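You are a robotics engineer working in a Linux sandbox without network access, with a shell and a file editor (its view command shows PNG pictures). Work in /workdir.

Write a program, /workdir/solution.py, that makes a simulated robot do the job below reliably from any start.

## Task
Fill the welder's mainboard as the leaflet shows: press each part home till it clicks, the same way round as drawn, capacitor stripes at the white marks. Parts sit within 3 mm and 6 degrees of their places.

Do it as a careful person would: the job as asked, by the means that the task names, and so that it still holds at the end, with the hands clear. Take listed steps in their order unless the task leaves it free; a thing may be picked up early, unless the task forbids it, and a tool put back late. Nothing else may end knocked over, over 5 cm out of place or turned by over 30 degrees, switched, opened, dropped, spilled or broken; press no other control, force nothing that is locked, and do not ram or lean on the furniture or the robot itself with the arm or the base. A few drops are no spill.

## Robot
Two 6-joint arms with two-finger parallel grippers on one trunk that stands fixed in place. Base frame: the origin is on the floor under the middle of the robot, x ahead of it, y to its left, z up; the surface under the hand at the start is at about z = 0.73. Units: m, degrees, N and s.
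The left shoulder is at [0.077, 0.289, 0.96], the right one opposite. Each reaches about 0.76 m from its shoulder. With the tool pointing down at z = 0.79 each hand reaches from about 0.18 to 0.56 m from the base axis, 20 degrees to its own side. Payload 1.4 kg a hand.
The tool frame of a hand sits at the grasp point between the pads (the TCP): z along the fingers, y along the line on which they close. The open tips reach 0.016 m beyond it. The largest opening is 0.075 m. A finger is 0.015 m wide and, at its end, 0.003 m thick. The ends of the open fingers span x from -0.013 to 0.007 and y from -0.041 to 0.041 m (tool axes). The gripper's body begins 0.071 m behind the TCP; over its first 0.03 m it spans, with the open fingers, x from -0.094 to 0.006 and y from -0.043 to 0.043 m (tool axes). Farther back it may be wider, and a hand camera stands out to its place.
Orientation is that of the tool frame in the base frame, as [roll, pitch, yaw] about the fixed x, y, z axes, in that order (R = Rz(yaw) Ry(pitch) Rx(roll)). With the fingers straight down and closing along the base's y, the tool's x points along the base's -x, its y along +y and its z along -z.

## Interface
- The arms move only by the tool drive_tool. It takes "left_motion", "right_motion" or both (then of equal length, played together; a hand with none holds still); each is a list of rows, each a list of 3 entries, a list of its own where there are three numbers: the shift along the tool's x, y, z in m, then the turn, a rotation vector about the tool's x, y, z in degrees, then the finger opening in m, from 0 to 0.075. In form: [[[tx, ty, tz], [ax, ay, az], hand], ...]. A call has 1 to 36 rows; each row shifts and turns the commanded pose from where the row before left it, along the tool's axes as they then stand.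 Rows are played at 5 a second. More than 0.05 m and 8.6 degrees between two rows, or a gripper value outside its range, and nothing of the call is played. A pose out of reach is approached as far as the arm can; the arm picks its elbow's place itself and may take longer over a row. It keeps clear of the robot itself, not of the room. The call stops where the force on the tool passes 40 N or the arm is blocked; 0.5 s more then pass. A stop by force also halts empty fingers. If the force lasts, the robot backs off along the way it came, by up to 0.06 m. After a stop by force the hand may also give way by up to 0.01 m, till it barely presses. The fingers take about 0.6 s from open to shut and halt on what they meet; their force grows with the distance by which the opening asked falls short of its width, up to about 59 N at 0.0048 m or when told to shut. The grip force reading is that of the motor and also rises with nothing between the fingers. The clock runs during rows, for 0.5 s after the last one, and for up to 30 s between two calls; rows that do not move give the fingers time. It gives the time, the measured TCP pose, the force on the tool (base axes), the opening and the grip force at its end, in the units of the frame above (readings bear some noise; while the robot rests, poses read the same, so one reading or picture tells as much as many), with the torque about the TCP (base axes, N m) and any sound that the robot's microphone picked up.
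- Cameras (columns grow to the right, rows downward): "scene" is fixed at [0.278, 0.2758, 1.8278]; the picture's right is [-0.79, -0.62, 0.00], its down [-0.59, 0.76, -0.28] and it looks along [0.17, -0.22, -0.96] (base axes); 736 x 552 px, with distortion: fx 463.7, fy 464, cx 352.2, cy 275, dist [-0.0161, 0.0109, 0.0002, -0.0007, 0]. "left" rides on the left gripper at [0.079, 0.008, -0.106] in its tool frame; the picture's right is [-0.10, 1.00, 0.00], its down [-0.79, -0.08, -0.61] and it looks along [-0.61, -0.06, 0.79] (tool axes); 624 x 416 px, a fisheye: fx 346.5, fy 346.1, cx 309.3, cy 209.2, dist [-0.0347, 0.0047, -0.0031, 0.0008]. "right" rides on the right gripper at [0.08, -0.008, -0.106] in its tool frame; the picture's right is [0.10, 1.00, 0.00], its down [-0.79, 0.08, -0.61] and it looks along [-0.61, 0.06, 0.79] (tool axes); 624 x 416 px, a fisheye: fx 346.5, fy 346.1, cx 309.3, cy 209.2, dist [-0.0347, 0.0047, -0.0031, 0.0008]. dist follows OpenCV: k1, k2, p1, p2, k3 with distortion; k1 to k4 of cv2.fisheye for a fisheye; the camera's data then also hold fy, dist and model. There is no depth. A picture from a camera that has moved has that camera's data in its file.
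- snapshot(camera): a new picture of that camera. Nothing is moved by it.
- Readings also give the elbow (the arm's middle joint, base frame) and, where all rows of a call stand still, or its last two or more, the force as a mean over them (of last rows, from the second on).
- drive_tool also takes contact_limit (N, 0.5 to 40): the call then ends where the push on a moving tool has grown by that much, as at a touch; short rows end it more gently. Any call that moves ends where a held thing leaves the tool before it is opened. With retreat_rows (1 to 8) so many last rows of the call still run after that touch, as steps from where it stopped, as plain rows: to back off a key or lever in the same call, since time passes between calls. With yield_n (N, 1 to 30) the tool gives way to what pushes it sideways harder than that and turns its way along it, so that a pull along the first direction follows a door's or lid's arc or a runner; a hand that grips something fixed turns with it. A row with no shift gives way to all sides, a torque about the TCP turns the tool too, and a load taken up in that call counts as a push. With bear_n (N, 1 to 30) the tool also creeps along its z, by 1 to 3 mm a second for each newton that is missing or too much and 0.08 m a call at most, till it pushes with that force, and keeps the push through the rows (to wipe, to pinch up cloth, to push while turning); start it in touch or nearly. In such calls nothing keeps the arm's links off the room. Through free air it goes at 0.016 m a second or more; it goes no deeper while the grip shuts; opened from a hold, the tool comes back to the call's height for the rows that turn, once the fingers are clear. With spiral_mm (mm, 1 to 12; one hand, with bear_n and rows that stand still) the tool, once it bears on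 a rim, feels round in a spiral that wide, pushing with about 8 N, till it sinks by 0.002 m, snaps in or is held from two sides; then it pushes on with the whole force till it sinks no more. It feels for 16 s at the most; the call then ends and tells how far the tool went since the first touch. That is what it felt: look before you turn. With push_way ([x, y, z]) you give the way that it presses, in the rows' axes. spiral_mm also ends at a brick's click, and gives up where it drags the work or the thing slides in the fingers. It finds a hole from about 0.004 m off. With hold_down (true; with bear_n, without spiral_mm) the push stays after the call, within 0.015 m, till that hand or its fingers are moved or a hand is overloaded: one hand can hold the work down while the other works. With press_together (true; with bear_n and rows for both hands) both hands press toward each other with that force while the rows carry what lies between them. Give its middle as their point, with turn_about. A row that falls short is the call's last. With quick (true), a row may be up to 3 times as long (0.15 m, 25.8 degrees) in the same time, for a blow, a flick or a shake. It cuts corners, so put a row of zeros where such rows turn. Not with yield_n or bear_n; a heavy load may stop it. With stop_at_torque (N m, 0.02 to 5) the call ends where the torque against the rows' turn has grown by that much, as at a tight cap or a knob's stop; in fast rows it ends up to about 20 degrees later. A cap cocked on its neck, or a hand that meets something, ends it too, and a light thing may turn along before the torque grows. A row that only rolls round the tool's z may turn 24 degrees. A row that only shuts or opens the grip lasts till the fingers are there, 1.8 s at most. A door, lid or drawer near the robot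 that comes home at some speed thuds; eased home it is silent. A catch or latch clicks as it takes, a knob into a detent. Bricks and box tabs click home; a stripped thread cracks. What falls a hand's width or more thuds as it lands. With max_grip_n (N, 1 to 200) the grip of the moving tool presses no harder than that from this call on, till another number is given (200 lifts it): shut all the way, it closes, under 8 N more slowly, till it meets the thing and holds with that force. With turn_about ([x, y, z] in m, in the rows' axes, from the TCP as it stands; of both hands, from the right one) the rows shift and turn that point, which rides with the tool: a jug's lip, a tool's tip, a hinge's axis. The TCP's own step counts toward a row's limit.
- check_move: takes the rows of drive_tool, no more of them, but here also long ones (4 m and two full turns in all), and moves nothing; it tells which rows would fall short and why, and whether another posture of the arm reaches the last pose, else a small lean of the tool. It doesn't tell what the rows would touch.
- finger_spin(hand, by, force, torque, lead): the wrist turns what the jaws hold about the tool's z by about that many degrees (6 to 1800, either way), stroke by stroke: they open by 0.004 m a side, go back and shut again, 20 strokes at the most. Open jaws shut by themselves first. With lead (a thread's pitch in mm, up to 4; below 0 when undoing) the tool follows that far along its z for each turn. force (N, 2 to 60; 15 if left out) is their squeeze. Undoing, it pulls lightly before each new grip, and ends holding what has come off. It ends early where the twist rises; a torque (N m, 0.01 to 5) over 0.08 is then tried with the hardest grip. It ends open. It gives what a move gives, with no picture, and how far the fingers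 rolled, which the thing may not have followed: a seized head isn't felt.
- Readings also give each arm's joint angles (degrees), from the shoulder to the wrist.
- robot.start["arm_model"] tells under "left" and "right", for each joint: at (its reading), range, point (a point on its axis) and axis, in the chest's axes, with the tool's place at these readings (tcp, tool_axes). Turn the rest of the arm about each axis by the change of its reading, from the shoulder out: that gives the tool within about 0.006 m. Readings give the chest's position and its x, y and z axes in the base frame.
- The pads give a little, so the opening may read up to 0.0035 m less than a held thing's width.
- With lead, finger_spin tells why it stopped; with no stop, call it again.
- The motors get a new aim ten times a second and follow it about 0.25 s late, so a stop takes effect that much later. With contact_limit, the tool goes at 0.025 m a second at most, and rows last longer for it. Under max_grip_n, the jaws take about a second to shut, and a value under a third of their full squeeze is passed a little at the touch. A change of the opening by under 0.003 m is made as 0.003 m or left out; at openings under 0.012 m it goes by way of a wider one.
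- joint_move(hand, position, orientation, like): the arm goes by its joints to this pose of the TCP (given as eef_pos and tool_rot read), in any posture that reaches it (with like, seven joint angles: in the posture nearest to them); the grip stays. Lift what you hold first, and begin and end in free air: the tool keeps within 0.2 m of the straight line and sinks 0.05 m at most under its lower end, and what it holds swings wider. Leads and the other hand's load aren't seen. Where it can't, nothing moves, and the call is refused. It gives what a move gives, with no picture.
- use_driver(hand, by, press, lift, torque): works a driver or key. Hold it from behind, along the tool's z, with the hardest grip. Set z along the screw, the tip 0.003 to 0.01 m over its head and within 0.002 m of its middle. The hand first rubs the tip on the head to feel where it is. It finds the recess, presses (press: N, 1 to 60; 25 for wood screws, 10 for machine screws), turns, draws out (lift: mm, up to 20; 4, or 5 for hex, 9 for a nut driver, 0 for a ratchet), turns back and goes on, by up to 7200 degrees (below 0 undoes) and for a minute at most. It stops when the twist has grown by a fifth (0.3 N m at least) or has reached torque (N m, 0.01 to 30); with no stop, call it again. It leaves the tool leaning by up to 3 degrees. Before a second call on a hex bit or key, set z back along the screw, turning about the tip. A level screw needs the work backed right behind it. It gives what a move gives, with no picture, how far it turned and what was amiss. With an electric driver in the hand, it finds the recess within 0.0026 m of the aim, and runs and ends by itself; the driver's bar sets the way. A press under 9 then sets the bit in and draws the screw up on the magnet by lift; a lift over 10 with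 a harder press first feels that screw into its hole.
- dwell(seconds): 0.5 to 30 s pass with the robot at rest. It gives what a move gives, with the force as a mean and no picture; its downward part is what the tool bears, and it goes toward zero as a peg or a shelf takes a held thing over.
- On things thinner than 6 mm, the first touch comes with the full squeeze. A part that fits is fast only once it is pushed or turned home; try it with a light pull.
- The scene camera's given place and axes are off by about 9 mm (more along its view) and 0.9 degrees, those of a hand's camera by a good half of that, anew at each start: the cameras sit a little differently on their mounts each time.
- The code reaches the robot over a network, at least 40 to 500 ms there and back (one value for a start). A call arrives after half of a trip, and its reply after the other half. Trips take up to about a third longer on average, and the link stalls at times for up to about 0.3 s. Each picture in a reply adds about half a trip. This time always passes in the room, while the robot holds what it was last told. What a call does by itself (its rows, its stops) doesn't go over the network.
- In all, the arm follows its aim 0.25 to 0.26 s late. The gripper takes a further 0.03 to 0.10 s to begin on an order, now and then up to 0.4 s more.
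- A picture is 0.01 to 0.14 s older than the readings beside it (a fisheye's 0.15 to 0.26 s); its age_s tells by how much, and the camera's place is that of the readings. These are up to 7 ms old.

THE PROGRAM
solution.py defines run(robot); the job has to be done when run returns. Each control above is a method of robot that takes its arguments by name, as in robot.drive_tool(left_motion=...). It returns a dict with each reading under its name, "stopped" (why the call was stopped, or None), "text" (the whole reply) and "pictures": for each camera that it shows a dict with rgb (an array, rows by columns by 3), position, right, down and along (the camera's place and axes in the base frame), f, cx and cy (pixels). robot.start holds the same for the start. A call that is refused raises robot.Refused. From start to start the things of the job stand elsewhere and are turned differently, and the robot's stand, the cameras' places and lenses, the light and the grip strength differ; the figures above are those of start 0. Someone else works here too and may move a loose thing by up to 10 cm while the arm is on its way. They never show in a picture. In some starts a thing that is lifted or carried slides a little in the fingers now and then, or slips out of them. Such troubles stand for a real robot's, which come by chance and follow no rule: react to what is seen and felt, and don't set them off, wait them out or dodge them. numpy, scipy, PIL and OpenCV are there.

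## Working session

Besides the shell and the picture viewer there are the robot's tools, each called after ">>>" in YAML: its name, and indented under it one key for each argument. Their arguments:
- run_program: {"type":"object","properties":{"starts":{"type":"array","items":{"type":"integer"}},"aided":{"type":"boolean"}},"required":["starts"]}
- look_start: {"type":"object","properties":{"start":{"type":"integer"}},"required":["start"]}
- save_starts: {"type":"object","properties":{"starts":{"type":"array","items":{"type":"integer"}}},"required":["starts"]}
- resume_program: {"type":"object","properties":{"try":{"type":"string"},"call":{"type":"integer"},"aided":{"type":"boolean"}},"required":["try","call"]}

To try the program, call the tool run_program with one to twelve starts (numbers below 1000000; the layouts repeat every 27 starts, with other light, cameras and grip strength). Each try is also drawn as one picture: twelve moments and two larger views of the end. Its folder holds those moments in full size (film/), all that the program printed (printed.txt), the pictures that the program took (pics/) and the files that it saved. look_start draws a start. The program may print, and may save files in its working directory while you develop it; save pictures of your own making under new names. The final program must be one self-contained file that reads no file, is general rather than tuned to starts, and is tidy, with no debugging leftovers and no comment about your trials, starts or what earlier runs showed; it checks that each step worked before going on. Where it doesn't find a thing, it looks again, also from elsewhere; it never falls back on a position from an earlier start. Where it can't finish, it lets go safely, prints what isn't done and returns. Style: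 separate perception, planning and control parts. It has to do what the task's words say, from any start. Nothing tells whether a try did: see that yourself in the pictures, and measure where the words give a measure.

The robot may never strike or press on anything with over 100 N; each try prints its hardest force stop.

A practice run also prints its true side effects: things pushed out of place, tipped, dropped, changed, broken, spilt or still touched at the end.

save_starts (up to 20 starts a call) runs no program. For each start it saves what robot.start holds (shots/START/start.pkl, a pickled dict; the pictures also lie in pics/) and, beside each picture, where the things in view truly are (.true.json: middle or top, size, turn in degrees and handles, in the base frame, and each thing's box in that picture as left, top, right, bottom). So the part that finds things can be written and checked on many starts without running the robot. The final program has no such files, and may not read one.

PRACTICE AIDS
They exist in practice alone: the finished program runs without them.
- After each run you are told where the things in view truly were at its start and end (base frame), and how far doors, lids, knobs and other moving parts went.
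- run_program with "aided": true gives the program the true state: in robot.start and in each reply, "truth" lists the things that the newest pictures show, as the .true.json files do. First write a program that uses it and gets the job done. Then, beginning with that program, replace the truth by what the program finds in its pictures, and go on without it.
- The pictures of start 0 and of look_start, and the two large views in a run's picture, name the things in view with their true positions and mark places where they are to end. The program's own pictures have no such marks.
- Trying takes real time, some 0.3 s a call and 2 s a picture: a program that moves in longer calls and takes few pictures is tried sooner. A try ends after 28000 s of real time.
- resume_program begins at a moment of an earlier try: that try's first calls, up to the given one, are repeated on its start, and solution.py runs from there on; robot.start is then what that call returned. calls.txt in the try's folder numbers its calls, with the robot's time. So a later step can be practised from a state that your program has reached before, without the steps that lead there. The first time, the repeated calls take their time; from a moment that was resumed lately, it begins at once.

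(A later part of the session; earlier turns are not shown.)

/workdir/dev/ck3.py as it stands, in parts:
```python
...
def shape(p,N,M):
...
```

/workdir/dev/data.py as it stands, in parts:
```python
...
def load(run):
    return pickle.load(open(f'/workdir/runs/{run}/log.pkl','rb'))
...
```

>>> run_program:
  starts: [20,21,22,23,24,25,26,478,555,611,688,821]

```text
start 20: the program ran to its end; ended at 1927 s after 889 calls; force stops 7, the hardest at 42 N; side effects: none; picture: runs/027_start20/film.png
truly, at the start (base frame, m): bus capacitor middle [0.567, 0.24, 0.755], turned -122.0 degrees; bus capacitor middle [0.679, 0.31, 0.755], turned -103.0 degrees; bus capacitor middle [0.56, 0.325, 0.755], turned -95.0 degrees; bus capacitor middle [0.647, 0.43, 0.755], turned -109.0 degrees; auxiliary transformer middle [0.609, -0.225, 0.751], turned -72.0 degrees; mains choke middle [0.575, -0.333, 0.753], turned -85.0 degrees; plug-in relay middle [0.464, 0.28, 0.747], turned -91.0 degrees; plug-in relay middle [0.475, 0.232, 0.747], turned -90.0 degrees; diode bridge middle [0.462, 0.393, 0.739], turned -60.0 degrees; clip-on heat sink middle [0.466, -0.207, 0.748], turned -68.0 degrees; clip-on heat sink middle [0.419, -0.236, 0.748], turned -100.0 degrees; gate driver card middle [0.378, -0.262, 0.752], turned -104.0 degrees; gate driver card middle [0.482, -0.389, 0.752], turned -84.0 degrees; board fuse middle [0.416, 0.155, 0.735], turned -99.0 degrees; board fuse middle [0.373, 0.219, 0.735], turned -118.0 degrees; fuse cover middle [0.346, 0.401, 0.742], turned -128.0 degrees
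truly, at the end (base frame, m): bus capacitor middle [0.594, 0.054, 0.785], turned -90.0 degrees; bus capacitor middle [0.595, 0.158, 0.785], turned -90.0 degrees; bus capacitor middle [0.594, 0.002, 0.785], turned -90.0 degrees; bus capacitor middle [0.595, 0.106, 0.786], turned -90.0 degrees; auxiliary transformer middle [0.594, -0.058, 0.783], turned -91.0 degrees; mains choke middle [0.594, -0.118, 0.784], turned -90.0 degrees; plug-in relay middle [0.532, 0.16, 0.778], turned -90.0 degrees; plug-in relay middle [0.532, 0.112, 0.778], turned -90.0 degrees; diode bridge middle [0.532, 0.06, 0.771], turned -90.0 degrees; clip-on heat sink middle [0.532, 0.008, 0.778], turned -90.0 degrees; clip-on heat sink middle [0.532, -0.04, 0.778], turned -90.0 degrees; gate driver card middle [0.504, -0.106, 0.783], turned -91.0 degrees; gate driver card middle [0.544, -0.106, 0.783], turned -91.0 degrees; board fuse middle [0.455, 0.151, 0.771], turned -90.0 degrees; board fuse middle [0.482, 0.151, 0.772], turned -90.0 degrees; fuse cover middle [0.468, 0.15, 0.772], turned -90.0 degrees
F2: stopped in row 5 (left hand): the force on the tool passed its limit at 40 N (the readings are from after the stop); the commanded pose is now the measured one.
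F2: stopped in row 10 (left hand): the force on the tool passed its limit at 42 N (the readings are from after the stop); the commanded pose is now the measured one.
F2: stopped in row 5 (left hand): the force on the tool passed its limit at 40 N (the readings are from after the stop); the commanded pose is now the measured one.
F2: stopped in row 5 (left hand): the force on the tool passed its limit at 40 N (the readings are from after the stop); the commanded pose is now the measured one.
F2: stopped in row 5 (left hand): the force on the tool passed its limit at 40 N (the readings are from after the stop); the commanded pose is now the measured one.
F2: stopped in row 8 (left hand): the force on the tool passed its limit at 40 N (the readings are from after the stop); the commanded pose is now the measured one.
F2: stopped in row 5 (left hand): the force on the tool passed its limit at 40 N (the readings are from after the stop); the commanded pose is now the measured one.
All parts are seated.

start 21: the program ran to its end; ended at 1275 s after 658 calls; force stops 0; side effects: none; picture: runs/027_start21/film.png
truly, at the start (base frame, m): bus capacitor middle [0.632, 0.263, 0.755], turned -82.0 degrees; bus capacitor middle [0.572, 0.359, 0.755], turned -58.0 degrees; bus capacitor middle [0.389, 0.278, 0.755], turned -87.0 degrees; bus capacitor middle [0.599, 0.459, 0.755], turned -105.0 degrees; auxiliary transformer middle [0.586, -0.223, 0.751], turned -67.0 degrees; mains choke middle [0.672, -0.28, 0.753], turned -103.0 degrees; plug-in relay middle [0.494, 0.247, 0.747], turned -62.0 degrees; plug-in relay middle [0.542, 0.228, 0.747], turned -83.0 degrees; diode bridge middle [0.335, 0.407, 0.739], turned -99.0 degrees; clip-on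 heat sink middle [0.457, -0.218, 0.748], turned -92.0 degrees; clip-on heat sink middle [0.532, -0.317, 0.748], turned -59.0 degrees; gate driver card middle [0.452, -0.301, 0.752], turned -113.0 degrees; gate driver card middle [0.462, -0.374, 0.752], turned -87.0 degrees; board fuse middle [0.404, 0.19, 0.735], turned -90.0 degrees; board fuse middle [0.485, 0.379, 0.735], turned -73.0 degrees; fuse cover middle [0.344, 0.485, 0.742], turned -125.0 degrees
truly, at the end (base frame, m): bus capacitor middle [0.594, 0.054, 0.785], turned -91.0 degrees; bus capacitor middle [0.594, 0.002, 0.785], turned -91.0 degrees; bus capacitor middle [0.595, 0.158, 0.785], turned -89.0 degrees; bus capacitor middle [0.594, 0.106, 0.785], turned -90.0 degrees; auxiliary transformer middle [0.594, -0.058, 0.783], turned -91.0 degrees; mains choke middle [0.594, -0.118, 0.784], turned -91.0 degrees; plug-in relay middle [0.532, 0.112, 0.778], turned -90.0 degrees; plug-in relay middle [0.532, 0.16, 0.778], turned -90.0 degrees; diode bridge middle [0.532, 0.06, 0.771], turned -90.0 degrees; clip-on heat sink middle [0.532, 0.008, 0.778], turned -90.0 degrees; clip-on heat sink middle [0.532, -0.04, 0.778], turned -90.0 degrees; gate driver card middle [0.544, -0.106, 0.783], turned -91.0 degrees; gate driver card middle [0.504, -0.106, 0.783], turned -91.0 degrees; board fuse middle [0.455, 0.151, 0.771], turned -90.0 degrees; board fuse middle [0.482, 0.151, 0.772], turned -90.0 degrees; fuse cover middle [0.468, 0.15, 0.772], turned -90.0 degrees
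All parts are seated.

start 22: the program ran to its end; ended at 1130 s after 661 calls; force stops 0; side effects: none; picture: runs/027_start22/film.png
truly, at the start (base frame, m): bus capacitor middle [0.572, 0.229, 0.755], turned -98.0 degrees; bus capacitor middle [0.635, 0.323, 0.755], turned -93.0 degrees; bus capacitor middle [0.608, 0.44, 0.755], turned -84.0 degrees; bus capacitor middle [0.547, 0.396, 0.755], turned -62.0 degrees; auxiliary transformer middle [0.534, -0.216, 0.751], turned -82.0 degrees; mains choke middle [0.613, -0.208, 0.753], turned -123.0 degrees; plug-in relay middle [0.537, 0.281, 0.747], turned -79.0 degrees; plug-in relay middle [0.559, 0.337, 0.747], turned -99.0 degrees; diode bridge middle [0.37, 0.306, 0.739], turned -81.0 degrees; clip-on heat sink middle [0.451, -0.232, 0.748], turned -93.0 degrees; clip-on heat sink middle [0.494, -0.28, 0.748], turned -109.0 degrees; gate driver card middle [0.429, -0.34, 0.752], turned -98.0 degrees; gate driver card middle [0.626, -0.295, 0.752], turned -111.0 degrees; board fuse middle [0.316, 0.127, 0.735], turned -101.0 degrees; board fuse middle [0.303, 0.192, 0.735], turned -101.0 degrees; fuse cover middle [0.362, 0.501, 0.742], turned -106.0 degrees
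truly, at the end (base frame, m): bus capacitor middle [0.594, 0.158, 0.785], turned -89.0 degrees; bus capacitor middle [0.594, 0.054, 0.785], turned -90.0 degrees; bus capacitor middle [0.595, 0.106, 0.785], turned -90.0 degrees; bus capacitor middle [0.594, 0.002, 0.785], turned -91.0 degrees; auxiliary transformer middle [0.594, -0.058, 0.783], turned -90.0 degrees; mains choke middle [0.594, -0.118, 0.784], turned -91.0 degrees; plug-in relay middle [0.532, 0.112, 0.778], turned -89.0 degrees; plug-in relay middle [0.532, 0.16, 0.778], turned -90.0 degrees; diode bridge middle [0.532, 0.06, 0.771], turned -90.0 degrees; clip-on heat sink middle [0.532, -0.04, 0.778], turned -90.0 degrees; clip-on heat sink middle [0.532, 0.008, 0.778], turned -90.0 degrees; gate driver card middle [0.544, -0.106, 0.783], turned -91.0 degrees; gate driver card middle [0.504, -0.106, 0.783], turned -90.0 degrees; board fuse middle [0.482, 0.151, 0.771], turned -90.0 degrees; board fuse middle [0.455, 0.151, 0.771], turned -90.0 degrees; fuse cover middle [0.468, 0.15, 0.772], turned -90.0 degrees
All parts are seated.

start 23: the program ran to its end; ended at 1221 s after 694 calls; force stops 0; side effects: none; picture: runs/027_start23/film.png
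truly, at the start (base frame, m): bus capacitor middle [0.621, 0.289, 0.755], turned -121.0 degrees; bus capacitor middle [0.565, 0.351, 0.755], turned -89.0 degrees; bus capacitor middle [0.53, 0.406, 0.755], turned -106.0 degrees; bus capacitor middle [0.553, 0.465, 0.755], turned -107.0 degrees; auxiliary transformer middle [0.545, -0.248, 0.751], turned -110.0 degrees; mains choke middle [0.575, -0.311, 0.753], turned -76.0 degrees; plug-in relay middle [0.55, 0.291, 0.747], turned -122.0 degrees; plug-in relay middle [0.493, 0.259, 0.747], turned -106.0 degrees; diode bridge middle [0.314, 0.346, 0.739], turned -79.0 degrees; clip-on heat sink middle [0.404, -0.092, 0.748], turned -97.0 degrees; clip-on heat sink middle [0.441, -0.249, 0.748], turned -76.0 degrees; gate driver card middle [0.497, -0.421, 0.752], turned -93.0 degrees; gate driver card middle [0.663, -0.375, 0.752], turned -119.0 degrees; board fuse middle [0.396, 0.207, 0.735], turned -69.0 degrees; board fuse middle [0.361, 0.319, 0.735], turned -101.0 degrees; fuse cover middle [0.311, 0.443, 0.742], turned -114.0 degrees
truly, at the end (base frame, m): bus capacitor middle [0.594, 0.158, 0.785], turned -90.0 degrees; bus capacitor middle [0.594, 0.106, 0.785], turned -90.0 degrees; bus capacitor middle [0.594, 0.054, 0.785], turned -90.0 degrees; bus capacitor middle [0.594, 0.002, 0.785], turned -91.0 degrees; auxiliary transformer middle [0.594, -0.058, 0.783], turned -91.0 degrees; mains choke middle [0.594, -0.118, 0.784], turned -90.0 degrees; plug-in relay middle [0.532, 0.16, 0.778], turned -91.0 degrees; plug-in relay middle [0.532, 0.112, 0.778], turned -88.0 degrees; diode bridge middle [0.532, 0.06, 0.771], turned -90.0 degrees; clip-on heat sink middle [0.532, -0.04, 0.778], turned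 -90.0 degrees; clip-on heat sink middle [0.532, 0.008, 0.778], turned -89.0 degrees; gate driver card middle [0.544, -0.106, 0.783], turned -91.0 degrees; gate driver card middle [0.504, -0.106, 0.783], turned -91.0 degrees; board fuse middle [0.455, 0.151, 0.771], turned -90.0 degrees; board fuse middle [0.482, 0.151, 0.772], turned -90.0 degrees; fuse cover middle [0.468, 0.15, 0.772], turned -90.0 degrees
All parts are seated.

start 24: the program ran to its end; ended at 1406 s after 760 calls; force stops 0; side effects: none; picture: runs/027_start24/film.png
truly, at the start (base frame, m): bus capacitor middle [0.617, 0.261, 0.755], turned -95.0 degrees; bus capacitor middle [0.542, 0.336, 0.755], turned -61.0 degrees; bus capacitor middle [0.615, 0.393, 0.755], turned -57.0 degrees; bus capacitor middle [0.552, 0.508, 0.755], turned -112.0 degrees; auxiliary transformer middle [0.583, -0.23, 0.751], turned -99.0 degrees; mains choke middle [0.657, -0.27, 0.753], turned -119.0 degrees; plug-in relay middle [0.503, 0.271, 0.747], turned -95.0 degrees; plug-in relay middle [0.561, 0.238, 0.747], turned -120.0 degrees; diode bridge middle [0.35, 0.369, 0.739], turned -104.0 degrees; clip-on heat sink middle [0.478, -0.201, 0.748], turned -113.0 degrees; clip-on heat sink middle [0.45, -0.281, 0.748], turned -93.0 degrees; gate driver card middle [0.379, -0.319, 0.752], turned -120.0 degrees; gate driver card middle [0.619, -0.344, 0.752], turned -128.0 degrees; board fuse middle [0.366, 0.142, 0.735], turned -110.0 degrees; board fuse middle [0.297, 0.254, 0.735], turned -79.0 degrees; fuse cover middle [0.416, 0.513, 0.742], turned -87.0 degrees
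truly, at the end (base frame, m): bus capacitor middle [0.595, 0.054, 0.785], turned -90.0 degrees; bus capacitor middle [0.595, 0.158, 0.785], turned -90.0 degrees; bus capacitor middle [0.594, 0.106, 0.785], turned -90.0 degrees; bus capacitor middle [0.594, 0.002, 0.785], turned -90.0 degrees; auxiliary transformer middle [0.594, -0.058, 0.783], turned -91.0 degrees; mains choke middle [0.594, -0.118, 0.784], turned -90.0 degrees; plug-in relay middle [0.532, 0.112, 0.778], turned -89.0 degrees; plug-in relay middle [0.532, 0.16, 0.778], turned -90.0 degrees; diode bridge middle [0.532, 0.06, 0.771], turned -90.0 degrees; clip-on heat sink middle [0.532, -0.04, 0.778], turned -90.0 degrees; clip-on heat sink middle [0.532, 0.008, 0.778], turned -89.0 degrees; gate driver card middle [0.544, -0.106, 0.783], turned -91.0 degrees; gate driver card middle [0.504, -0.106, 0.783], turned -91.0 degrees; board fuse middle [0.482, 0.151, 0.771], turned -90.0 degrees; board fuse middle [0.455, 0.151, 0.771], turned -90.0 degrees; fuse cover middle [0.468, 0.15, 0.772], turned -90.0 degrees
C4: stopped in row 7 (right hand): the held thing left the tool; the commanded pose is now the measured one.
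All parts are seated.

start 25: the program ran to its end; ended at 1197 s after 645 calls; force stops 0; side effects: none; picture: runs/027_start25/film.png
truly, at the start (base frame, m): bus capacitor middle [0.561, 0.242, 0.755], turned -120.0 degrees; bus capacitor middle [0.64, 0.238, 0.755], turned -114.0 degrees; bus capacitor middle [0.37, 0.335, 0.755], turned -110.0 degrees; bus capacitor middle [0.559, 0.461, 0.755], turned -120.0 degrees; auxiliary transformer middle [0.606, -0.256, 0.751], turned -78.0 degrees; mains choke middle [0.524, -0.203, 0.753], turned -100.0 degrees; plug-in relay middle [0.494, 0.245, 0.747], turned -100.0 degrees; plug-in relay middle [0.463, 0.336, 0.747], turned -80.0 degrees; diode bridge middle [0.494, 0.406, 0.739], turned -50.0 degrees; clip-on heat sink middle [0.423, -0.241, 0.748], turned -88.0 degrees; clip-on heat sink middle [0.355, -0.153, 0.748], turned -112.0 degrees; gate driver card middle [0.381, -0.313, 0.752], turned -97.0 degrees; gate driver card middle [0.55, -0.339, 0.752], turned -81.0 degrees; board fuse middle [0.334, 0.162, 0.735], turned -115.0 degrees; board fuse middle [0.533, 0.334, 0.735], turned -95.0 degrees; fuse cover middle [0.363, 0.444, 0.742], turned -104.0 degrees
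truly, at the end (base frame, m): bus capacitor middle [0.594, 0.002, 0.785], turned -90.0 degrees; bus capacitor middle [0.594, 0.158, 0.785], turned -89.0 degrees; bus capacitor middle [0.595, 0.106, 0.785], turned -90.0 degrees; bus capacitor middle [0.594, 0.054, 0.785], turned -90.0 degrees; auxiliary transformer middle [0.594, -0.058, 0.783], turned -91.0 degrees; mains choke middle [0.594, -0.118, 0.784], turned -90.0 degrees; plug-in relay middle [0.532, 0.16, 0.778], turned -90.0 degrees; plug-in relay middle [0.532, 0.112, 0.778], turned -90.0 degrees; diode bridge middle [0.532, 0.06, 0.771], turned -90.0 degrees; clip-on heat sink middle [0.532, -0.04, 0.778], turned -90.0 degrees; clip-on heat sink middle [0.532, 0.008, 0.778], turned -89.0 degrees; gate driver card middle [0.504, -0.106, 0.783], turned -90.0 degrees; gate driver card middle [0.544, -0.106, 0.783], turned -91.0 degrees; board fuse middle [0.455, 0.151, 0.771], turned -90.0 degrees; board fuse middle [0.482, 0.151, 0.772], turned -90.0 degrees; fuse cover middle [0.468, 0.15, 0.772], turned -90.0 degrees
All parts are seated.

start 26: the program ran to its end; ended at 1313 s after 678 calls; force stops 0; side effects: none; picture: runs/027_start26/film.png
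truly, at the start (base frame, m): bus capacitor middle [0.57, 0.258, 0.755], turned -70.0 degrees; bus capacitor middle [0.601, 0.356, 0.755], turned -107.0 degrees; bus capacitor middle [0.584, 0.42, 0.755], turned -79.0 degrees; bus capacitor middle [0.618, 0.48, 0.755], turned -57.0 degrees; auxiliary transformer middle [0.542, -0.195, 0.751], turned -86.0 degrees; mains choke middle [0.624, -0.205, 0.753], turned -74.0 degrees; plug-in relay middle [0.381, 0.271, 0.747], turned -122.0 degrees; plug-in relay middle [0.522, 0.377, 0.747], turned -112.0 degrees; diode bridge middle [0.334, 0.341, 0.739], turned -68.0 degrees; clip-on heat sink middle [0.465, -0.204, 0.748], turned -88.0 degrees; clip-on heat sink middle [0.48, -0.269, 0.748], turned -110.0 degrees; gate driver card middle [0.454, -0.34, 0.752], turned -74.0 degrees; gate driver card middle [0.511, -0.403, 0.752], turned -66.0 degrees; board fuse middle [0.49, 0.244, 0.735], turned -72.0 degrees; board fuse middle [0.296, 0.276, 0.735], turned -79.0 degrees; fuse cover middle [0.48, 0.518, 0.742], turned -110.0 degrees
truly, at the end (base frame, m): bus capacitor middle [0.594, 0.002, 0.785], turned -90.0 degrees; bus capacitor middle [0.594, 0.106, 0.785], turned -90.0 degrees; bus capacitor middle [0.594, 0.054, 0.785], turned -90.0 degrees; bus capacitor middle [0.594, 0.158, 0.785], turned -90.0 degrees; auxiliary transformer middle [0.594, -0.058, 0.783], turned -91.0 degrees; mains choke middle [0.594, -0.118, 0.784], turned -91.0 degrees; plug-in relay middle [0.532, 0.16, 0.778], turned -90.0 degrees; plug-in relay middle [0.532, 0.112, 0.778], turned -90.0 degrees; diode bridge middle [0.532, 0.06, 0.771], turned -90.0 degrees; clip-on heat sink middle [0.532, -0.04, 0.778], turned -90.0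 degrees; clip-on heat sink middle [0.532, 0.008, 0.778], turned -90.0 degrees; gate driver card middle [0.504, -0.106, 0.783], turned -90.0 degrees; gate driver card middle [0.544, -0.106, 0.783], turned -91.0 degrees; board fuse middle [0.455, 0.151, 0.772], turned -90.0 degrees; board fuse middle [0.482, 0.149, 0.771], turned -90.0 degrees; fuse cover middle [0.468, 0.15, 0.772], turned -90.0 degrees
All parts are seated.

start 478: the program ran to its end; ended at 1212 s after 709 calls; force stops 0; side effects: none; picture: runs/027_start478/film.png
truly, at the start (base frame, m): bus capacitor middle [0.604, 0.255, 0.755], turned -57.0 degrees; bus capacitor middle [0.668, 0.324, 0.755], turned -127.0 degrees; bus capacitor middle [0.535, 0.324, 0.755], turned -86.0 degrees; bus capacitor middle [0.621, 0.454, 0.755], turned -65.0 degrees; auxiliary transformer middle [0.63, -0.245, 0.751], turned -118.0 degrees; mains choke middle [0.552, -0.31, 0.753], turned -107.0 degrees; plug-in relay middle [0.489, 0.241, 0.747], turned -126.0 degrees; plug-in relay middle [0.382, 0.278, 0.747], turned -75.0 degrees; diode bridge middle [0.304, 0.268, 0.739], turned -117.0 degrees; clip-on heat sink middle [0.489, -0.212, 0.748], turned -100.0 degrees; clip-on heat sink middle [0.495, -0.267, 0.748], turned -114.0 degrees; gate driver card middle [0.361, -0.362, 0.752], turned -53.0 degrees; gate driver card middle [0.431, -0.353, 0.752], turned -95.0 degrees; board fuse middle [0.293, 0.167, 0.735], turned -123.0 degrees; board fuse middle [0.379, 0.336, 0.735], turned -115.0 degrees; fuse cover middle [0.488, 0.527, 0.742], turned -123.0 degrees
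truly, at the end (base frame, m): bus capacitor middle [0.594, 0.106, 0.785], turned -91.0 degrees; bus capacitor middle [0.594, 0.158, 0.785], turned -90.0 degrees; bus capacitor middle [0.594, 0.002, 0.785], turned -91.0 degrees; bus capacitor middle [0.594, 0.054, 0.785], turned -91.0 degrees; auxiliary transformer middle [0.594, -0.058, 0.783], turned -90.0 degrees; mains choke middle [0.594, -0.118, 0.784], turned -91.0 degrees; plug-in relay middle [0.532, 0.16, 0.778], turned -91.0 degrees; plug-in relay middle [0.532, 0.112, 0.778], turned -90.0 degrees; diode bridge middle [0.532, 0.06, 0.771], turned -90.0 degrees; clip-on heat sink middle [0.532, 0.008, 0.778], turned -90.0 degrees; clip-on heat sink middle [0.532, -0.04, 0.778], turned -90.0 degrees; gate driver card middle [0.544, -0.106, 0.783], turned -91.0 degrees; gate driver card middle [0.504, -0.106, 0.783], turned -90.0 degrees; board fuse middle [0.455, 0.151, 0.772], turned -90.0 degrees; board fuse middle [0.482, 0.151, 0.771], turned -90.0 degrees; fuse cover middle [0.468, 0.15, 0.772], turned -89.0 degrees
All parts are seated.

start 555: the program ran to its end; ended at 1311 s after 759 calls; force stops 0; side effects: none; picture: runs/027_start555/film.png
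truly, at the start (base frame, m): bus capacitor middle [0.628, 0.273, 0.755], turned -64.0 degrees; bus capacitor middle [0.626, 0.345, 0.755], turned -70.0 degrees; bus capacitor middle [0.562, 0.39, 0.755], turned -116.0 degrees; bus capacitor middle [0.53, 0.455, 0.755], turned -119.0 degrees; auxiliary transformer middle [0.532, -0.247, 0.751], turned -76.0 degrees; mains choke middle [0.599, -0.293, 0.753], turned -99.0 degrees; plug-in relay middle [0.558, 0.296, 0.747], turned -102.0 degrees; plug-in relay middle [0.497, 0.3, 0.747], turned -108.0 degrees; diode bridge middle [0.372, 0.41, 0.739], turned -94.0 degrees; clip-on heat sink middle [0.387, -0.214, 0.748], turned -81.0 degrees; clip-on heat sink middle [0.596, -0.221, 0.748], turned -124.0 degrees; gate driver card middle [0.607, -0.362, 0.752], turned -127.0 degrees; gate driver card middle [0.418, -0.284, 0.752], turned -99.0 degrees; board fuse middle [0.425, 0.27, 0.735], turned -128.0 degrees; board fuse middle [0.312, 0.243, 0.735], turned -107.0 degrees; fuse cover middle [0.45, 0.483, 0.742], turned -101.0 degrees
truly, at the end (base frame, m): bus capacitor middle [0.594, 0.106, 0.785], turned -90.0 degrees; bus capacitor middle [0.594, 0.054, 0.785], turned -91.0 degrees; bus capacitor middle [0.594, 0.002, 0.785], turned -91.0 degrees; bus capacitor middle [0.594, 0.158, 0.785], turned -90.0 degrees; auxiliary transformer middle [0.594, -0.058, 0.783], turned -91.0 degrees; mains choke middle [0.594, -0.118, 0.784], turned -90.0 degrees; plug-in relay middle [0.532, 0.16, 0.778], turned -90.0 degrees; plug-in relay middle [0.532, 0.112, 0.778], turned -90.0 degrees; diode bridge middle [0.532, 0.06, 0.771], turned -90.0 degrees; clip-on heat sink middle [0.532, 0.008, 0.778], turned -90.0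 degrees; clip-on heat sink middle [0.532, -0.04, 0.778], turned -90.0 degrees; gate driver card middle [0.504, -0.106, 0.783], turned -90.0 degrees; gate driver card middle [0.544, -0.106, 0.783], turned -90.0 degrees; board fuse middle [0.482, 0.151, 0.771], turned -90.0 degrees; board fuse middle [0.455, 0.151, 0.772], turned -90.0 degrees; fuse cover middle [0.468, 0.15, 0.772], turned -90.0 degrees
All parts are seated.

start 611: the program ran to its end; ended at 1156 s after 689 calls; force stops 0; side effects: none; picture: runs/027_start611/film.png
truly, at the start (base frame, m): bus capacitor middle [0.659, 0.25, 0.755], turned -99.0 degrees; bus capacitor middle [0.545, 0.328, 0.755], turned -64.0 degrees; bus capacitor middle [0.55, 0.395, 0.755], turned -118.0 degrees; bus capacitor middle [0.543, 0.478, 0.755], turned -107.0 degrees; auxiliary transformer middle [0.553, -0.236, 0.751], turned -92.0 degrees; mains choke middle [0.638, -0.295, 0.753], turned -124.0 degrees; plug-in relay middle [0.493, 0.244, 0.747], turned -109.0 degrees; plug-in relay middle [0.567, 0.253, 0.747], turned -116.0 degrees; diode bridge middle [0.312, 0.377, 0.739], turned -91.0 degrees; clip-on heat sink middle [0.451, -0.227, 0.748], turned -67.0 degrees; clip-on heat sink middle [0.506, -0.304, 0.748], turned -117.0 degrees; gate driver card middle [0.401, -0.292, 0.752], turned -77.0 degrees; gate driver card middle [0.571, -0.416, 0.752], turned -84.0 degrees; board fuse middle [0.356, 0.194, 0.735], turned -69.0 degrees; board fuse middle [0.498, 0.312, 0.735], turned -88.0 degrees; fuse cover middle [0.403, 0.396, 0.742], turned -80.0 degrees
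truly, at the end (base frame, m): bus capacitor middle [0.594, 0.158, 0.785], turned -89.0 degrees; bus capacitor middle [0.594, 0.002, 0.785], turned -91.0 degrees; bus capacitor middle [0.594, 0.054, 0.785], turned -91.0 degrees; bus capacitor middle [0.594, 0.106, 0.785], turned -90.0 degrees; auxiliary transformer middle [0.594, -0.058, 0.783], turned -91.0 degrees; mains choke middle [0.594, -0.118, 0.784], turned -89.0 degrees; plug-in relay middle [0.532, 0.16, 0.778], turned -90.0 degrees; plug-in relay middle [0.532, 0.112, 0.778], turned -90.0 degrees; diode bridge middle [0.532, 0.06, 0.771], turned -90.0 degrees; clip-on heat sink middle [0.532, 0.008, 0.778], turned -90.0 degrees; clip-on heat sink middle [0.532, -0.04, 0.778], turned -90.0 degrees; gate driver card middle [0.504, -0.106, 0.783], turned -91.0 degrees; gate driver card middle [0.544, -0.106, 0.783], turned -91.0 degrees; board fuse middle [0.482, 0.151, 0.771], turned -90.0 degrees; board fuse middle [0.455, 0.15, 0.772], turned -90.0 degrees; fuse cover middle [0.468, 0.15, 0.772], turned -90.0 degrees
T1: not home; the part is set down to be taken anew.
All parts are seated.

start 688: the program ran to its end; ended at 1079 s after 650 calls; force stops 0; side effects: none; picture: runs/027_start688/film.png
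truly, at the start (base frame, m): bus capacitor middle [0.561, 0.251, 0.755], turned -84.0 degrees; bus capacitor middle [0.57, 0.341, 0.755], turned -86.0 degrees; bus capacitor middle [0.503, 0.382, 0.755], turned -94.0 degrees; bus capacitor middle [0.538, 0.451, 0.755], turned -119.0 degrees; auxiliary transformer middle [0.62, -0.211, 0.751], turned -73.0 degrees; mains choke middle [0.537, -0.251, 0.753], turned -58.0 degrees; plug-in relay middle [0.485, 0.267, 0.747], turned -111.0 degrees; plug-in relay middle [0.465, 0.33, 0.747], turned -77.0 degrees; diode bridge middle [0.428, 0.409, 0.739], turned -104.0 degrees; clip-on heat sink middle [0.44, -0.216, 0.748], turned -84.0 degrees; clip-on heat sink middle [0.39, -0.291, 0.748], turned -103.0 degrees; gate driver card middle [0.463, -0.365, 0.752], turned -103.0 degrees; gate driver card middle [0.67, -0.338, 0.752], turned -53.0 degrees; board fuse middle [0.293, 0.136, 0.735], turned -69.0 degrees; board fuse middle [0.401, 0.303, 0.735], turned -96.0 degrees; fuse cover middle [0.372, 0.482, 0.742], turned -103.0 degrees
truly, at the end (base frame, m): bus capacitor middle [0.595, 0.106, 0.785], turned -90.0 degrees; bus capacitor middle [0.594, 0.054, 0.785], turned -91.0 degrees; bus capacitor middle [0.594, 0.002, 0.785], turned -90.0 degrees; bus capacitor middle [0.594, 0.158, 0.785], turned -90.0 degrees; auxiliary transformer middle [0.594, -0.058, 0.783], turned -91.0 degrees; mains choke middle [0.594, -0.118, 0.784], turned -90.0 degrees; plug-in relay middle [0.532, 0.112, 0.778], turned -90.0 degrees; plug-in relay middle [0.532, 0.16, 0.778], turned -91.0 degrees; diode bridge middle [0.532, 0.06, 0.771], turned -90.0 degrees; clip-on heat sink middle [0.532, 0.008, 0.778], turned -90.0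 degrees; clip-on heat sink middle [0.532, -0.04, 0.778], turned -89.0 degrees; gate driver card middle [0.544, -0.106, 0.783], turned -91.0 degrees; gate driver card middle [0.504, -0.106, 0.783], turned -90.0 degrees; board fuse middle [0.455, 0.151, 0.772], turned -90.0 degrees; board fuse middle [0.482, 0.151, 0.772], turned -90.0 degrees; fuse cover middle [0.468, 0.15, 0.772], turned -90.0 degrees
All parts are seated.

start 821: the program ran to its end; ended at 1234 s after 703 calls; force stops 1, the hardest at 40 N; side effects: none; picture: runs/027_start821/film.png
truly, at the start (base frame, m): bus capacitor middle [0.62, 0.242, 0.755], turned -62.0 degrees; bus capacitor middle [0.571, 0.347, 0.755], turned -104.0 degrees; bus capacitor middle [0.592, 0.415, 0.755], turned -102.0 degrees; bus capacitor middle [0.543, 0.486, 0.755], turned -55.0 degrees; auxiliary transformer middle [0.568, -0.196, 0.751], turned -88.0 degrees; mains choke middle [0.586, -0.28, 0.753], turned -73.0 degrees; plug-in relay middle [0.557, 0.245, 0.747], turned -65.0 degrees; plug-in relay middle [0.389, 0.245, 0.747], turned -64.0 degrees; diode bridge middle [0.334, 0.26, 0.739], turned -88.0 degrees; clip-on heat sink middle [0.418, -0.215, 0.748], turned -78.0 degrees; clip-on heat sink middle [0.465, -0.244, 0.748], turned -88.0 degrees; gate driver card middle [0.454, -0.361, 0.752], turned -72.0 degrees; gate driver card middle [0.578, -0.387, 0.752], turned -64.0 degrees; board fuse middle [0.5, 0.293, 0.735], turned -57.0 degrees; board fuse middle [0.476, 0.236, 0.735], turned -103.0 degrees; fuse cover middle [0.446, 0.445, 0.742], turned -80.0 degrees
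truly, at the end (base frame, m): bus capacitor middle [0.594, 0.054, 0.785], turned -88.0 degrees; bus capacitor middle [0.594, 0.002, 0.785], turned -91.0 degrees; bus capacitor middle [0.595, 0.106, 0.785], turned -89.0 degrees; bus capacitor middle [0.594, 0.158, 0.785], turned -89.0 degrees; auxiliary transformer middle [0.594, -0.058, 0.783], turned -91.0 degrees; mains choke middle [0.594, -0.118, 0.784], turned -90.0 degrees; plug-in relay middle [0.532, 0.112, 0.778], turned -89.0 degrees; plug-in relay middle [0.532, 0.16, 0.778], turned -90.0 degrees; diode bridge middle [0.532, 0.06, 0.771], turned -90.0 degrees; clip-on heat sink middle [0.532, 0.008, 0.778], turned -89.0 degrees; clip-on heat sink middle [0.532, -0.04, 0.778], turned -90.0 degrees; gate driver card middle [0.504, -0.106, 0.783], turned -91.0 degrees; gate driver card middle [0.544, -0.106, 0.783], turned -91.0 degrees; board fuse middle [0.482, 0.151, 0.771], turned -90.0 degrees; board fuse middle [0.455, 0.15, 0.771], turned -90.0 degrees; fuse cover middle [0.468, 0.15, 0.772], turned -90.0 degrees
All parts are seated.
```

```bash
cd /workdir/runs; python3 - <<'E'
import glob,cv2,numpy as np
T=[]
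for s in [20,21,22,23,24,25,26,478,555,611,688,821]:
    f=sorted(glob.glob(f'027_start{s}/film/*.png'))[-1]; im=cv2.imread(f)
    b,g,r=[im[...,i].astype(float) for i in range(3)]
    m=((g>1.35*r)&(g>1.2*b)&(g>70)).astype(np.float32); m[:, int(im.shape[1]*.85):]=0
    _,_,_,c=cv2.minMaxLoc(cv2.GaussianBlur(m,(0,0),25))
    h=im.shape[0]//6
    crop=cv2.getRectSubPix(im,(2*h,2*h),(float(c[0]),float(c[1])))
    crop=cv2.resize(crop,(420,420),interpolation=cv2.INTER_CUBIC); cv2.putText(crop,str(s),(5,22),0,.8,(255,255,255),2); T.append(crop)
print(im.shape)
cv2.imwrite('/tmp/ends.png',np.vstack([np.hstack(T[i:i+4]) for i in (0,4,8)]))
E
ls 027_start20/pics | head -120 | tr '\n' ' '; sed -n '55,200p' 027_start20/calls.txt | tr '\n' ';'
```

```text
(400, 640, 3)
000_left.json 000_left.png 000_right.json 000_right.png 000_scene.json 000_scene.png 010_right.json 010_right.png 012_right.json 012_right.png 015_right.json 015_right.png 017_right.json 017_right.png 020_right.json 020_right.png 025_right.json 025_right.png 028_right.json 028_right.png 030_right.json 030_right.png 037_left.json 037_left.png 040_left.json 040_left.png 043_left.json 043_left.png 045_left.json 045_left.png 048_left.json 048_left.png 051_left.json 051_left.png 054_left.json 054_left.png 056_left.json 056_left.png 060_left.json 060_left.png 062_left.json 062_left.png 066_left.json 066_left.png 068_left.json 068_left.png 072_left.json 072_left.png 074_left.json 074_left.png 077_left.json 077_left.png 084_left.json 084_left.png 097_right.json 097_right.png 099_right.json 099_right.png 108_right.json 108_right.png 122_left.json 122_left.png 130_right.json 130_right.png 132_right.json 132_right.png 140_right.json 140_right.png 149_left.json 149_left.png 156_right.json 156_right.png 159_right.json 159_right.png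 166_right.json 166_right.png 180_left.json 180_left.png 187_right.json 187_right.png 189_right.json 189_right.png 197_right.json 197_right.png 210_left.json 210_left.png 217_right.json 217_right.png 219_right.json 219_right.png 227_right.json 227_right.png 240_left.json 240_left.png 242_left.json 242_left.png 244_left.json 244_left.png 247_left.json 247_left.png 255_left.json 255_left.png 265_left.json 265_left.png 267_left.json 267_left.png 269_left.json 269_left.png 272_left.json 272_left.png 277_left.json 277_left.png 287_left.json 287_left.png 289_left.json 289_left.png 291_left.json 291_left.png 303_left.json 303_left.png 55 116.9 s snapshot;56 119.5 s drive_tool;57 119.8 s snapshot;58 122.5 s drive_tool;59 122.8 s snapshot;60 124.8 s drive_tool;61 127.0 s drive_tool;62 128.7 s drive_tool;63 131.0 s drive_tool;64 133.3 s drive_tool;65 133.6 s snapshot;66 136.8 s drive_tool;67 138.3 s drive_tool;68 139.7 s drive_tool;69 142.1 s drive_tool;70 147.2 s drive_tool;71 148.2 s joint_move;72 149.6 s dwell;73 157.7 s drive_tool;74 159.5 s drive_tool;75 159.8 s snapshot;76 164.7 s drive_tool;77 165.1 s snapshot;78 166.9 s drive_tool;79 168.5 s drive_tool;80 170.2 s drive_tool;81 171.8 s drive_tool;82 173.9 s drive_tool;83 177.9 s drive_tool;84 178.3 s snapshot;85 180.3 s drive_tool;86 181.9 s drive_tool;87 183.5 s drive_tool;88 185.1 s drive_tool;89 188.7 s drive_tool;90 189.7 s joint_move;91 191.1 s dwell;92 199.2 s drive_tool;93 200.2 s joint_move;94 201.7 s dwell;95 205.9 s drive_tool;96 206.2 s snapshot;97 215.3 s drive_tool;98 216.3 s joint_move;99 217.8 s dwell;100 225.8 s drive_tool;101 227.3 s drive_tool;102 227.6 s snapshot;103 231.8 s drive_tool;104 232.2 s snapshot;105 234.0 s drive_tool;106 235.7 s drive_tool;107 237.3 s drive_tool;108 239.0 s drive_tool;109 241.1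 s drive_tool;110 245.1 s drive_tool;111 245.4 s snapshot;112 249.4 s drive_tool;113 250.4 s joint_move;114 251.8 s dwell;115 259.7 s drive_tool;116 260.8 s joint_move;117 262.2 s dwell;118 266.4 s drive_tool;119 266.8 s snapshot;120 275.4 s drive_tool;121 276.4 s joint_move;122 277.8 s dwell;123 285.9 s drive_tool;124 287.8 s drive_tool;125 288.1 s snapshot;126 293.5 s drive_tool;127 293.7 s snapshot;128 295.6 s drive_tool;129 297.2 s drive_tool;130 298.9 s drive_tool;131 300.5 s drive_tool;132 302.6 s drive_tool;133 306.6 s drive_tool;134 306.9 s snapshot;135 308.9 s drive_tool;136 310.6 s drive_tool;137 312.2 s drive_tool;138 313.9 s drive_tool;139 317.5 s drive_tool;140 318.5 s joint_move;141 319.9 s dwell;142 327.9 s drive_tool;143 329.0 s joint_move;144 330.4 s dwell;145 334.7 s drive_tool;146 335.0 s snapshot;147 344.3 s drive_tool;148 345.3 s joint_move;149 346.7 s dwell;150 354.8 s drive_tool;151 356.6 s drive_tool;152 356.9 s snapshot;153 362.4 s drive_tool;154 362.7 s snapshot;155 364.5 s drive_tool;156 366.2 s drive_tool;157 367.8 s drive_tool;158 369.5 s drive_tool;159 371.6 s drive_tool;160 375.6 s drive_tool;161 375.9 s snapshot;162 378.0 s drive_tool;163 379.6 s drive_tool;164 381.3 s drive_tool;165 383.0 s drive_tool;166 386.5 s drive_tool;167 387.6 s joint_move;168 389.1 s dwell;169 397.2 s drive_tool;170 398.3 s joint_move;171 399.7 s dwell;172 404.1 s drive_tool;173 404.4 s snapshot;174 415.9 s drive_tool;175 416.9 s joint_move;176 418.3 s dwell;177 426.4 s drive_tool;178 428.3 s drive_tool;179 428.6 s snapshot;180 432.5 s drive_tool;181 432.9 s snapshot;182 434.8 s drive_tool;183 436.4 s drive_tool;184 438.1 s drive_tool;185 439.7 s drive_tool;186 442.0 s drive_tool;187 446.3 s drive_tool;188 446.6 s snapshot;189 448.6 s drive_tool;190 450.2 s drive_tool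;191 451.8 s drive_tool;192 453.4 s drive_tool;193 458.4 s drive_tool;194 459.5 s joint_move;195 460.9 s dwell;196 468.7 s drive_tool;197 469.8 s joint_move;198 471.2 s dwell;199 475.3 s drive_tool;200 475.7 s snapshot;
```

View /tmp/ends.png

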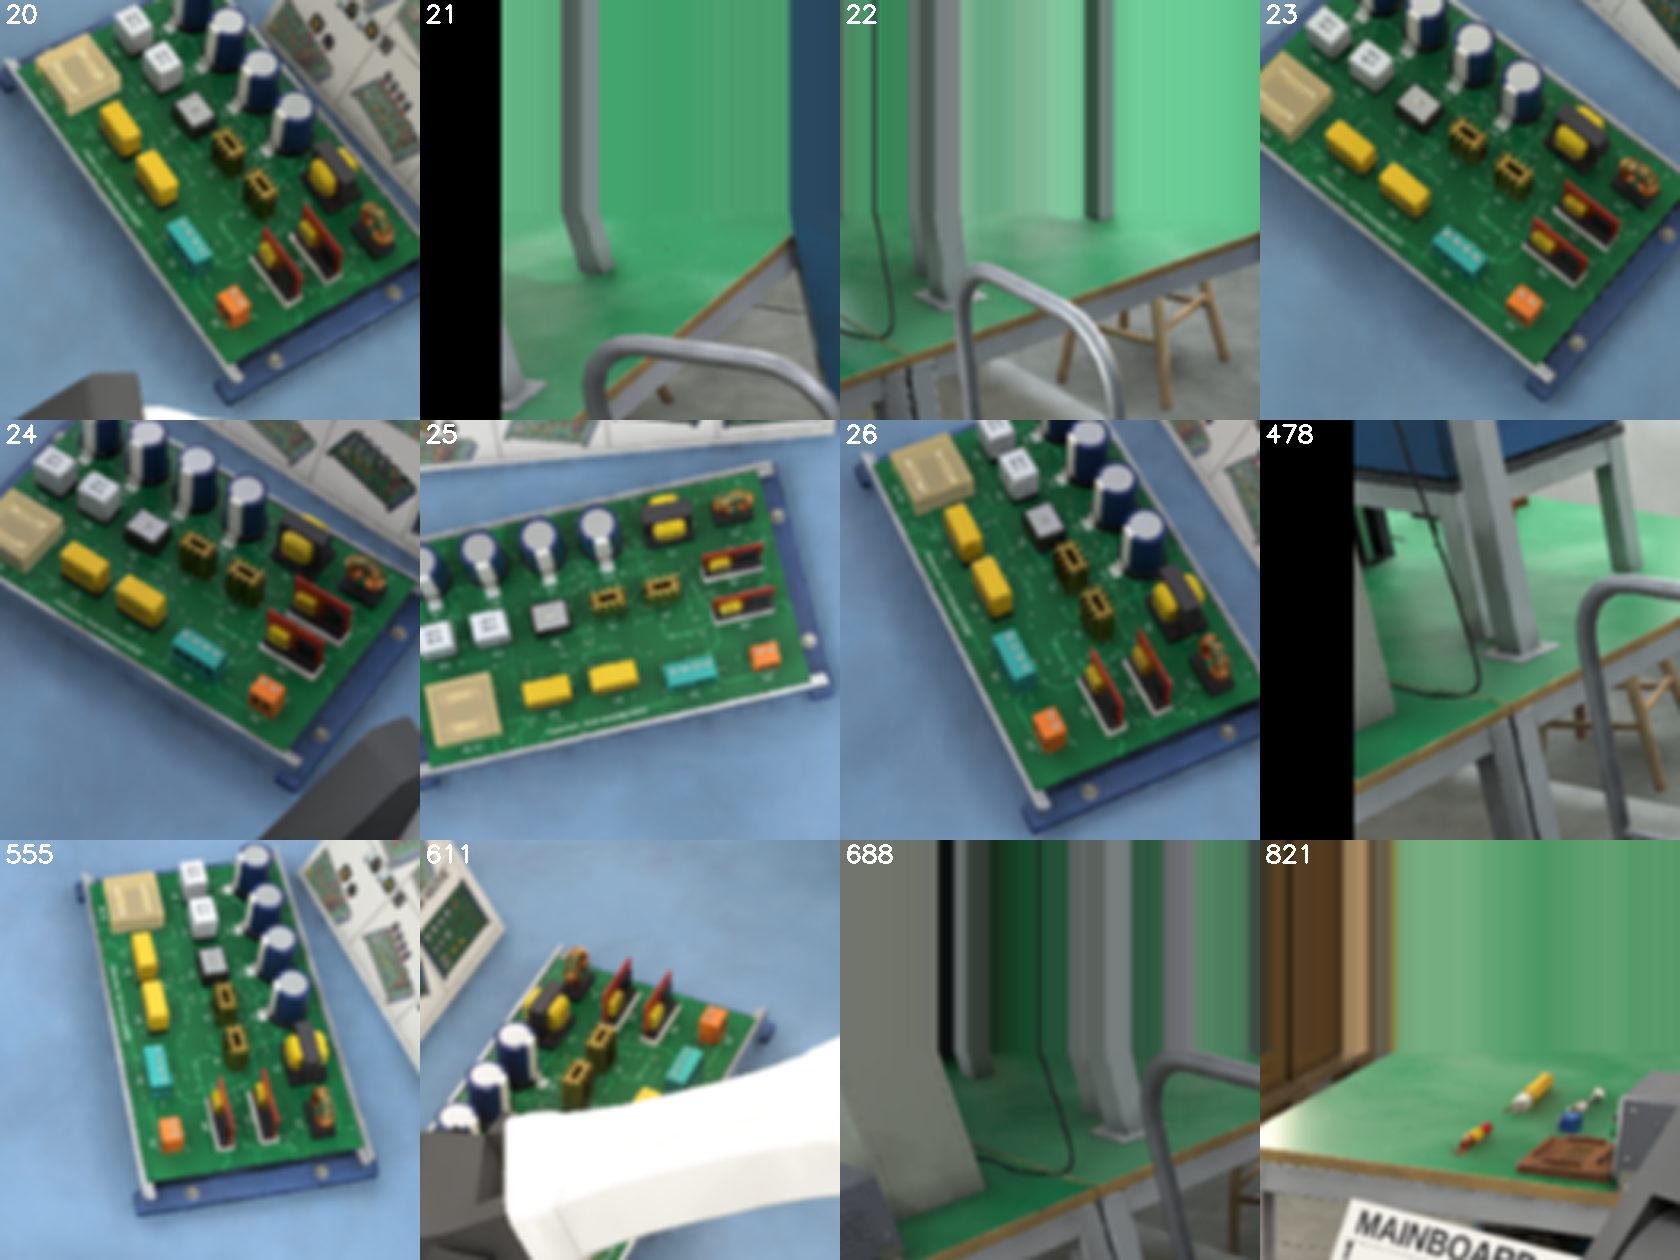

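View /workdir/runs/027_start20/film.png

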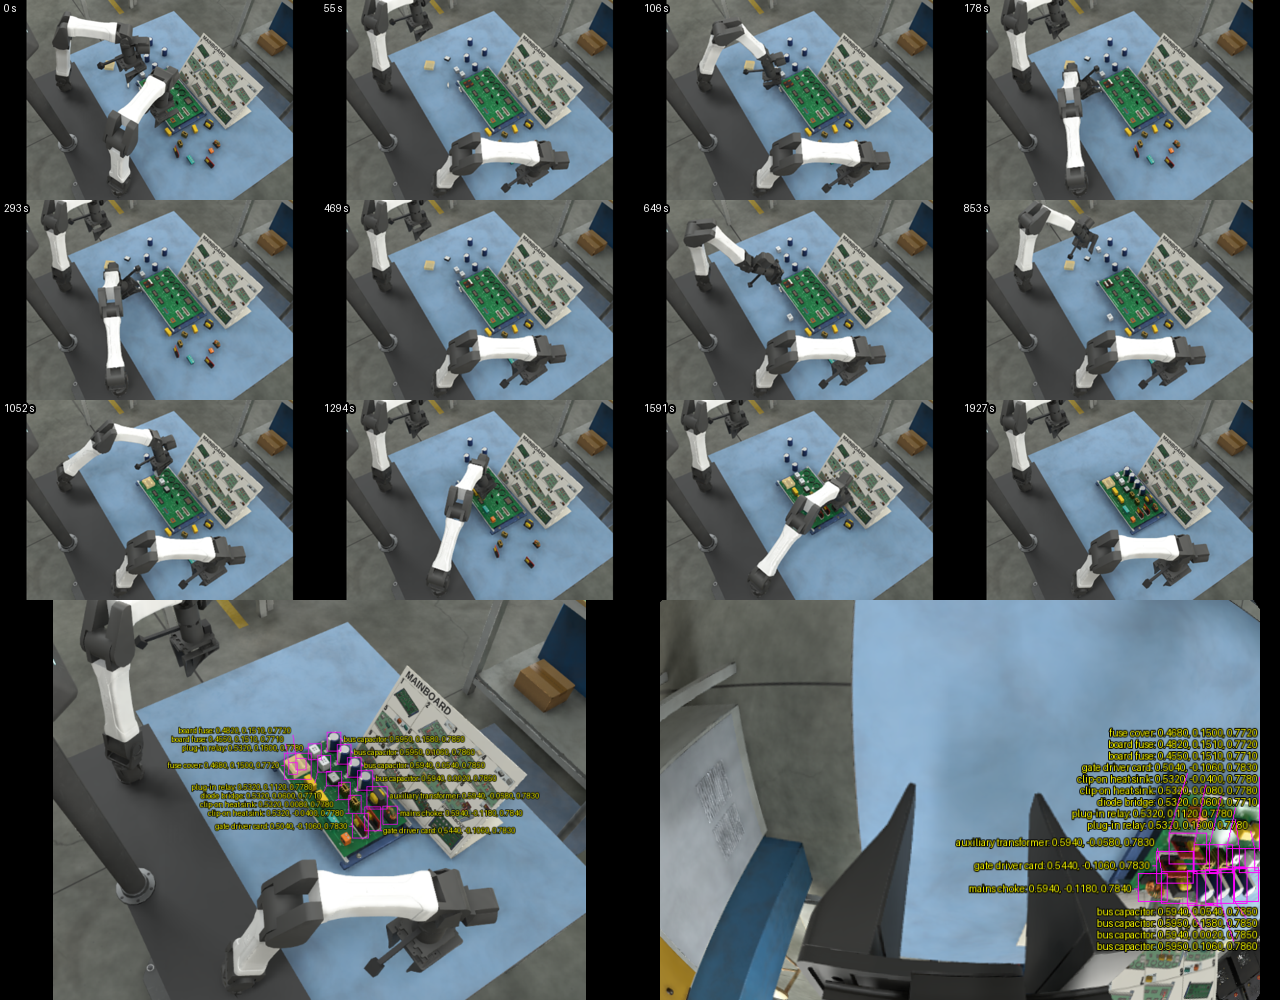

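```bash
cd /workdir/runs; python3 - <<'E'
import glob,cv2,numpy as np,json
fs=sorted(glob.glob('027_start20/pics/*.png'))
fs=[f for f in fs if 70<=int(f.split('/')[-1][:3])<=305]
T=[]
for f in fs[:36]:
    im=cv2.resize(cv2.imread(f),(312,208),interpolation=cv2.INTER_AREA); cv2.putText(im,f.split('/')[-1][:-4],(5,16),0,.55,(0,255,255),2); T.append(im)
    d=json.load(open(f[:-3]+'json')); print(f.split('/')[-1],np.round(d['position'],3),np.round(d['along'],2))
while len(T)%6: T.append(T[0]*0)
cv2.imwrite('/tmp/a.png',np.vstack([np.hstack(T[i:i+6]) for i in range(0,len(T),6)]))
T=[]
for s in [21,22,478,611,688,821]:
    f=sorted(glob.glob(f'027_start{s}/film/*.png'))[-1]; im=cv2.imread(f)
    b,g,r=[im[...,i].astype(float) for i in range(3)]
    m=((g>1.35*r)&(g>1.2*b)&(g>70)).astype(np.float32); blue=((b>1.2*r)&(b>g)&(b>120)).astype(np.float32)
    _,_,_,c=cv2.minMaxLoc(cv2.GaussianBlur(m,(0,0),20)*cv2.GaussianBlur(blue,(0,0),50)**2)
    crop=cv2.getRectSubPix(im,(180,180),(float(c[0]),float(c[1])))
    crop=cv2.resize(crop,(500,500),interpolation=cv2.INTER_CUBIC); cv2.putText(crop,str(s),(5,22),0,.8,(255,255,255),2); T.append(crop)
cv2.imwrite('/tmp/ends.png',np.vstack([np.hstack(T[i:i+3]) for i in (0,3)]))
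E
```

```text
072_left.png [0.386 0.159 0.939] [ 0.71 -0.05 -0.71]
074_left.png [0.386 0.141 0.904] [ 0.7   0.05 -0.71]
077_left.png [0.386 0.142 0.891] [ 0.7   0.05 -0.72]
084_left.png [0.388 0.145 0.883] [ 0.69  0.06 -0.72]
097_right.png [0.43  0.128 0.941] [-0.43  0.06 -0.9 ]
099_right.png [0.407 0.162 0.913] [-0.1   0.02 -0.99]
108_right.png [0.406 0.162 0.91 ] [-0.08  0.   -1.  ]
122_left.png [0.295 0.182 0.905] [ 0.85 -0.14 -0.51]
130_right.png [0.41  0.163 0.952] [-0.11  0.02 -0.99]
132_right.png [0.407 0.163 0.915] [-0.08  0.03 -1.  ]
140_right.png [0.405 0.164 0.912] [-0.06  0.02 -1.  ]
149_left.png [0.296 0.183 0.906] [ 0.85 -0.2  -0.5 ]
156_right.png [0.431 0.126 0.94 ] [-0.43  0.06 -0.9 ]
159_right.png [0.409 0.161 0.913] [-0.1   0.01 -0.99]
166_right.png [0.409 0.163 0.911] [-0.1 -0.  -1. ]
180_left.png [0.297 0.187 0.906] [ 0.85 -0.19 -0.49]
187_right.png [0.432 0.125 0.94 ] [-0.43  0.07 -0.9 ]
189_right.png [0.407 0.161 0.913] [-0.09  0.01 -1.  ]
197_right.png [0.405 0.162 0.909] [-0.08 -0.   -1.  ]
210_left.png [0.292 0.182 0.903] [ 0.85 -0.15 -0.5 ]
217_right.png [0.425 0.143 0.95 ] [-0.27  0.05 -0.96]
219_right.png [0.437 0.157 0.911] [-0.28  0.06 -0.96]
227_right.png [0.432 0.161 0.91 ] [-0.24  0.04 -0.97]
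240_left.png [0.251 0.097 1.06 ] [ 0.57 -0.04 -0.82]
242_left.png [0.488 0.333 0.905] [-0.05 -0.72 -0.69]
244_left.png [0.484 0.328 0.878] [-0.08 -0.73 -0.68]
247_left.png [0.483 0.332 0.853] [-0.06 -0.73 -0.68]
255_left.png [0.373 0.065 0.948] [-0.07 -0.72 -0.69]
265_left.png [0.254 0.097 1.061] [ 0.59 -0.03 -0.81]
267_left.png [0.356 0.296 0.886] [ 0.81 -0.08 -0.58]
269_left.png [0.351 0.289 0.862] [ 0.82 -0.08 -0.57]
272_left.png [0.352 0.289 0.836] [ 0.82 -0.08 -0.57]
277_left.png [0.437 0.425 0.93 ] [ 0.82 -0.06 -0.56]
287_left.png [0.251 0.096 1.06 ] [ 0.57 -0.04 -0.82]
289_left.png [0.291 0.182 0.873] [ 0.85 -0.16 -0.5 ]
291_left.png [0.276 0.187 0.78 ] [ 0.96 -0.22 -0.19]
```

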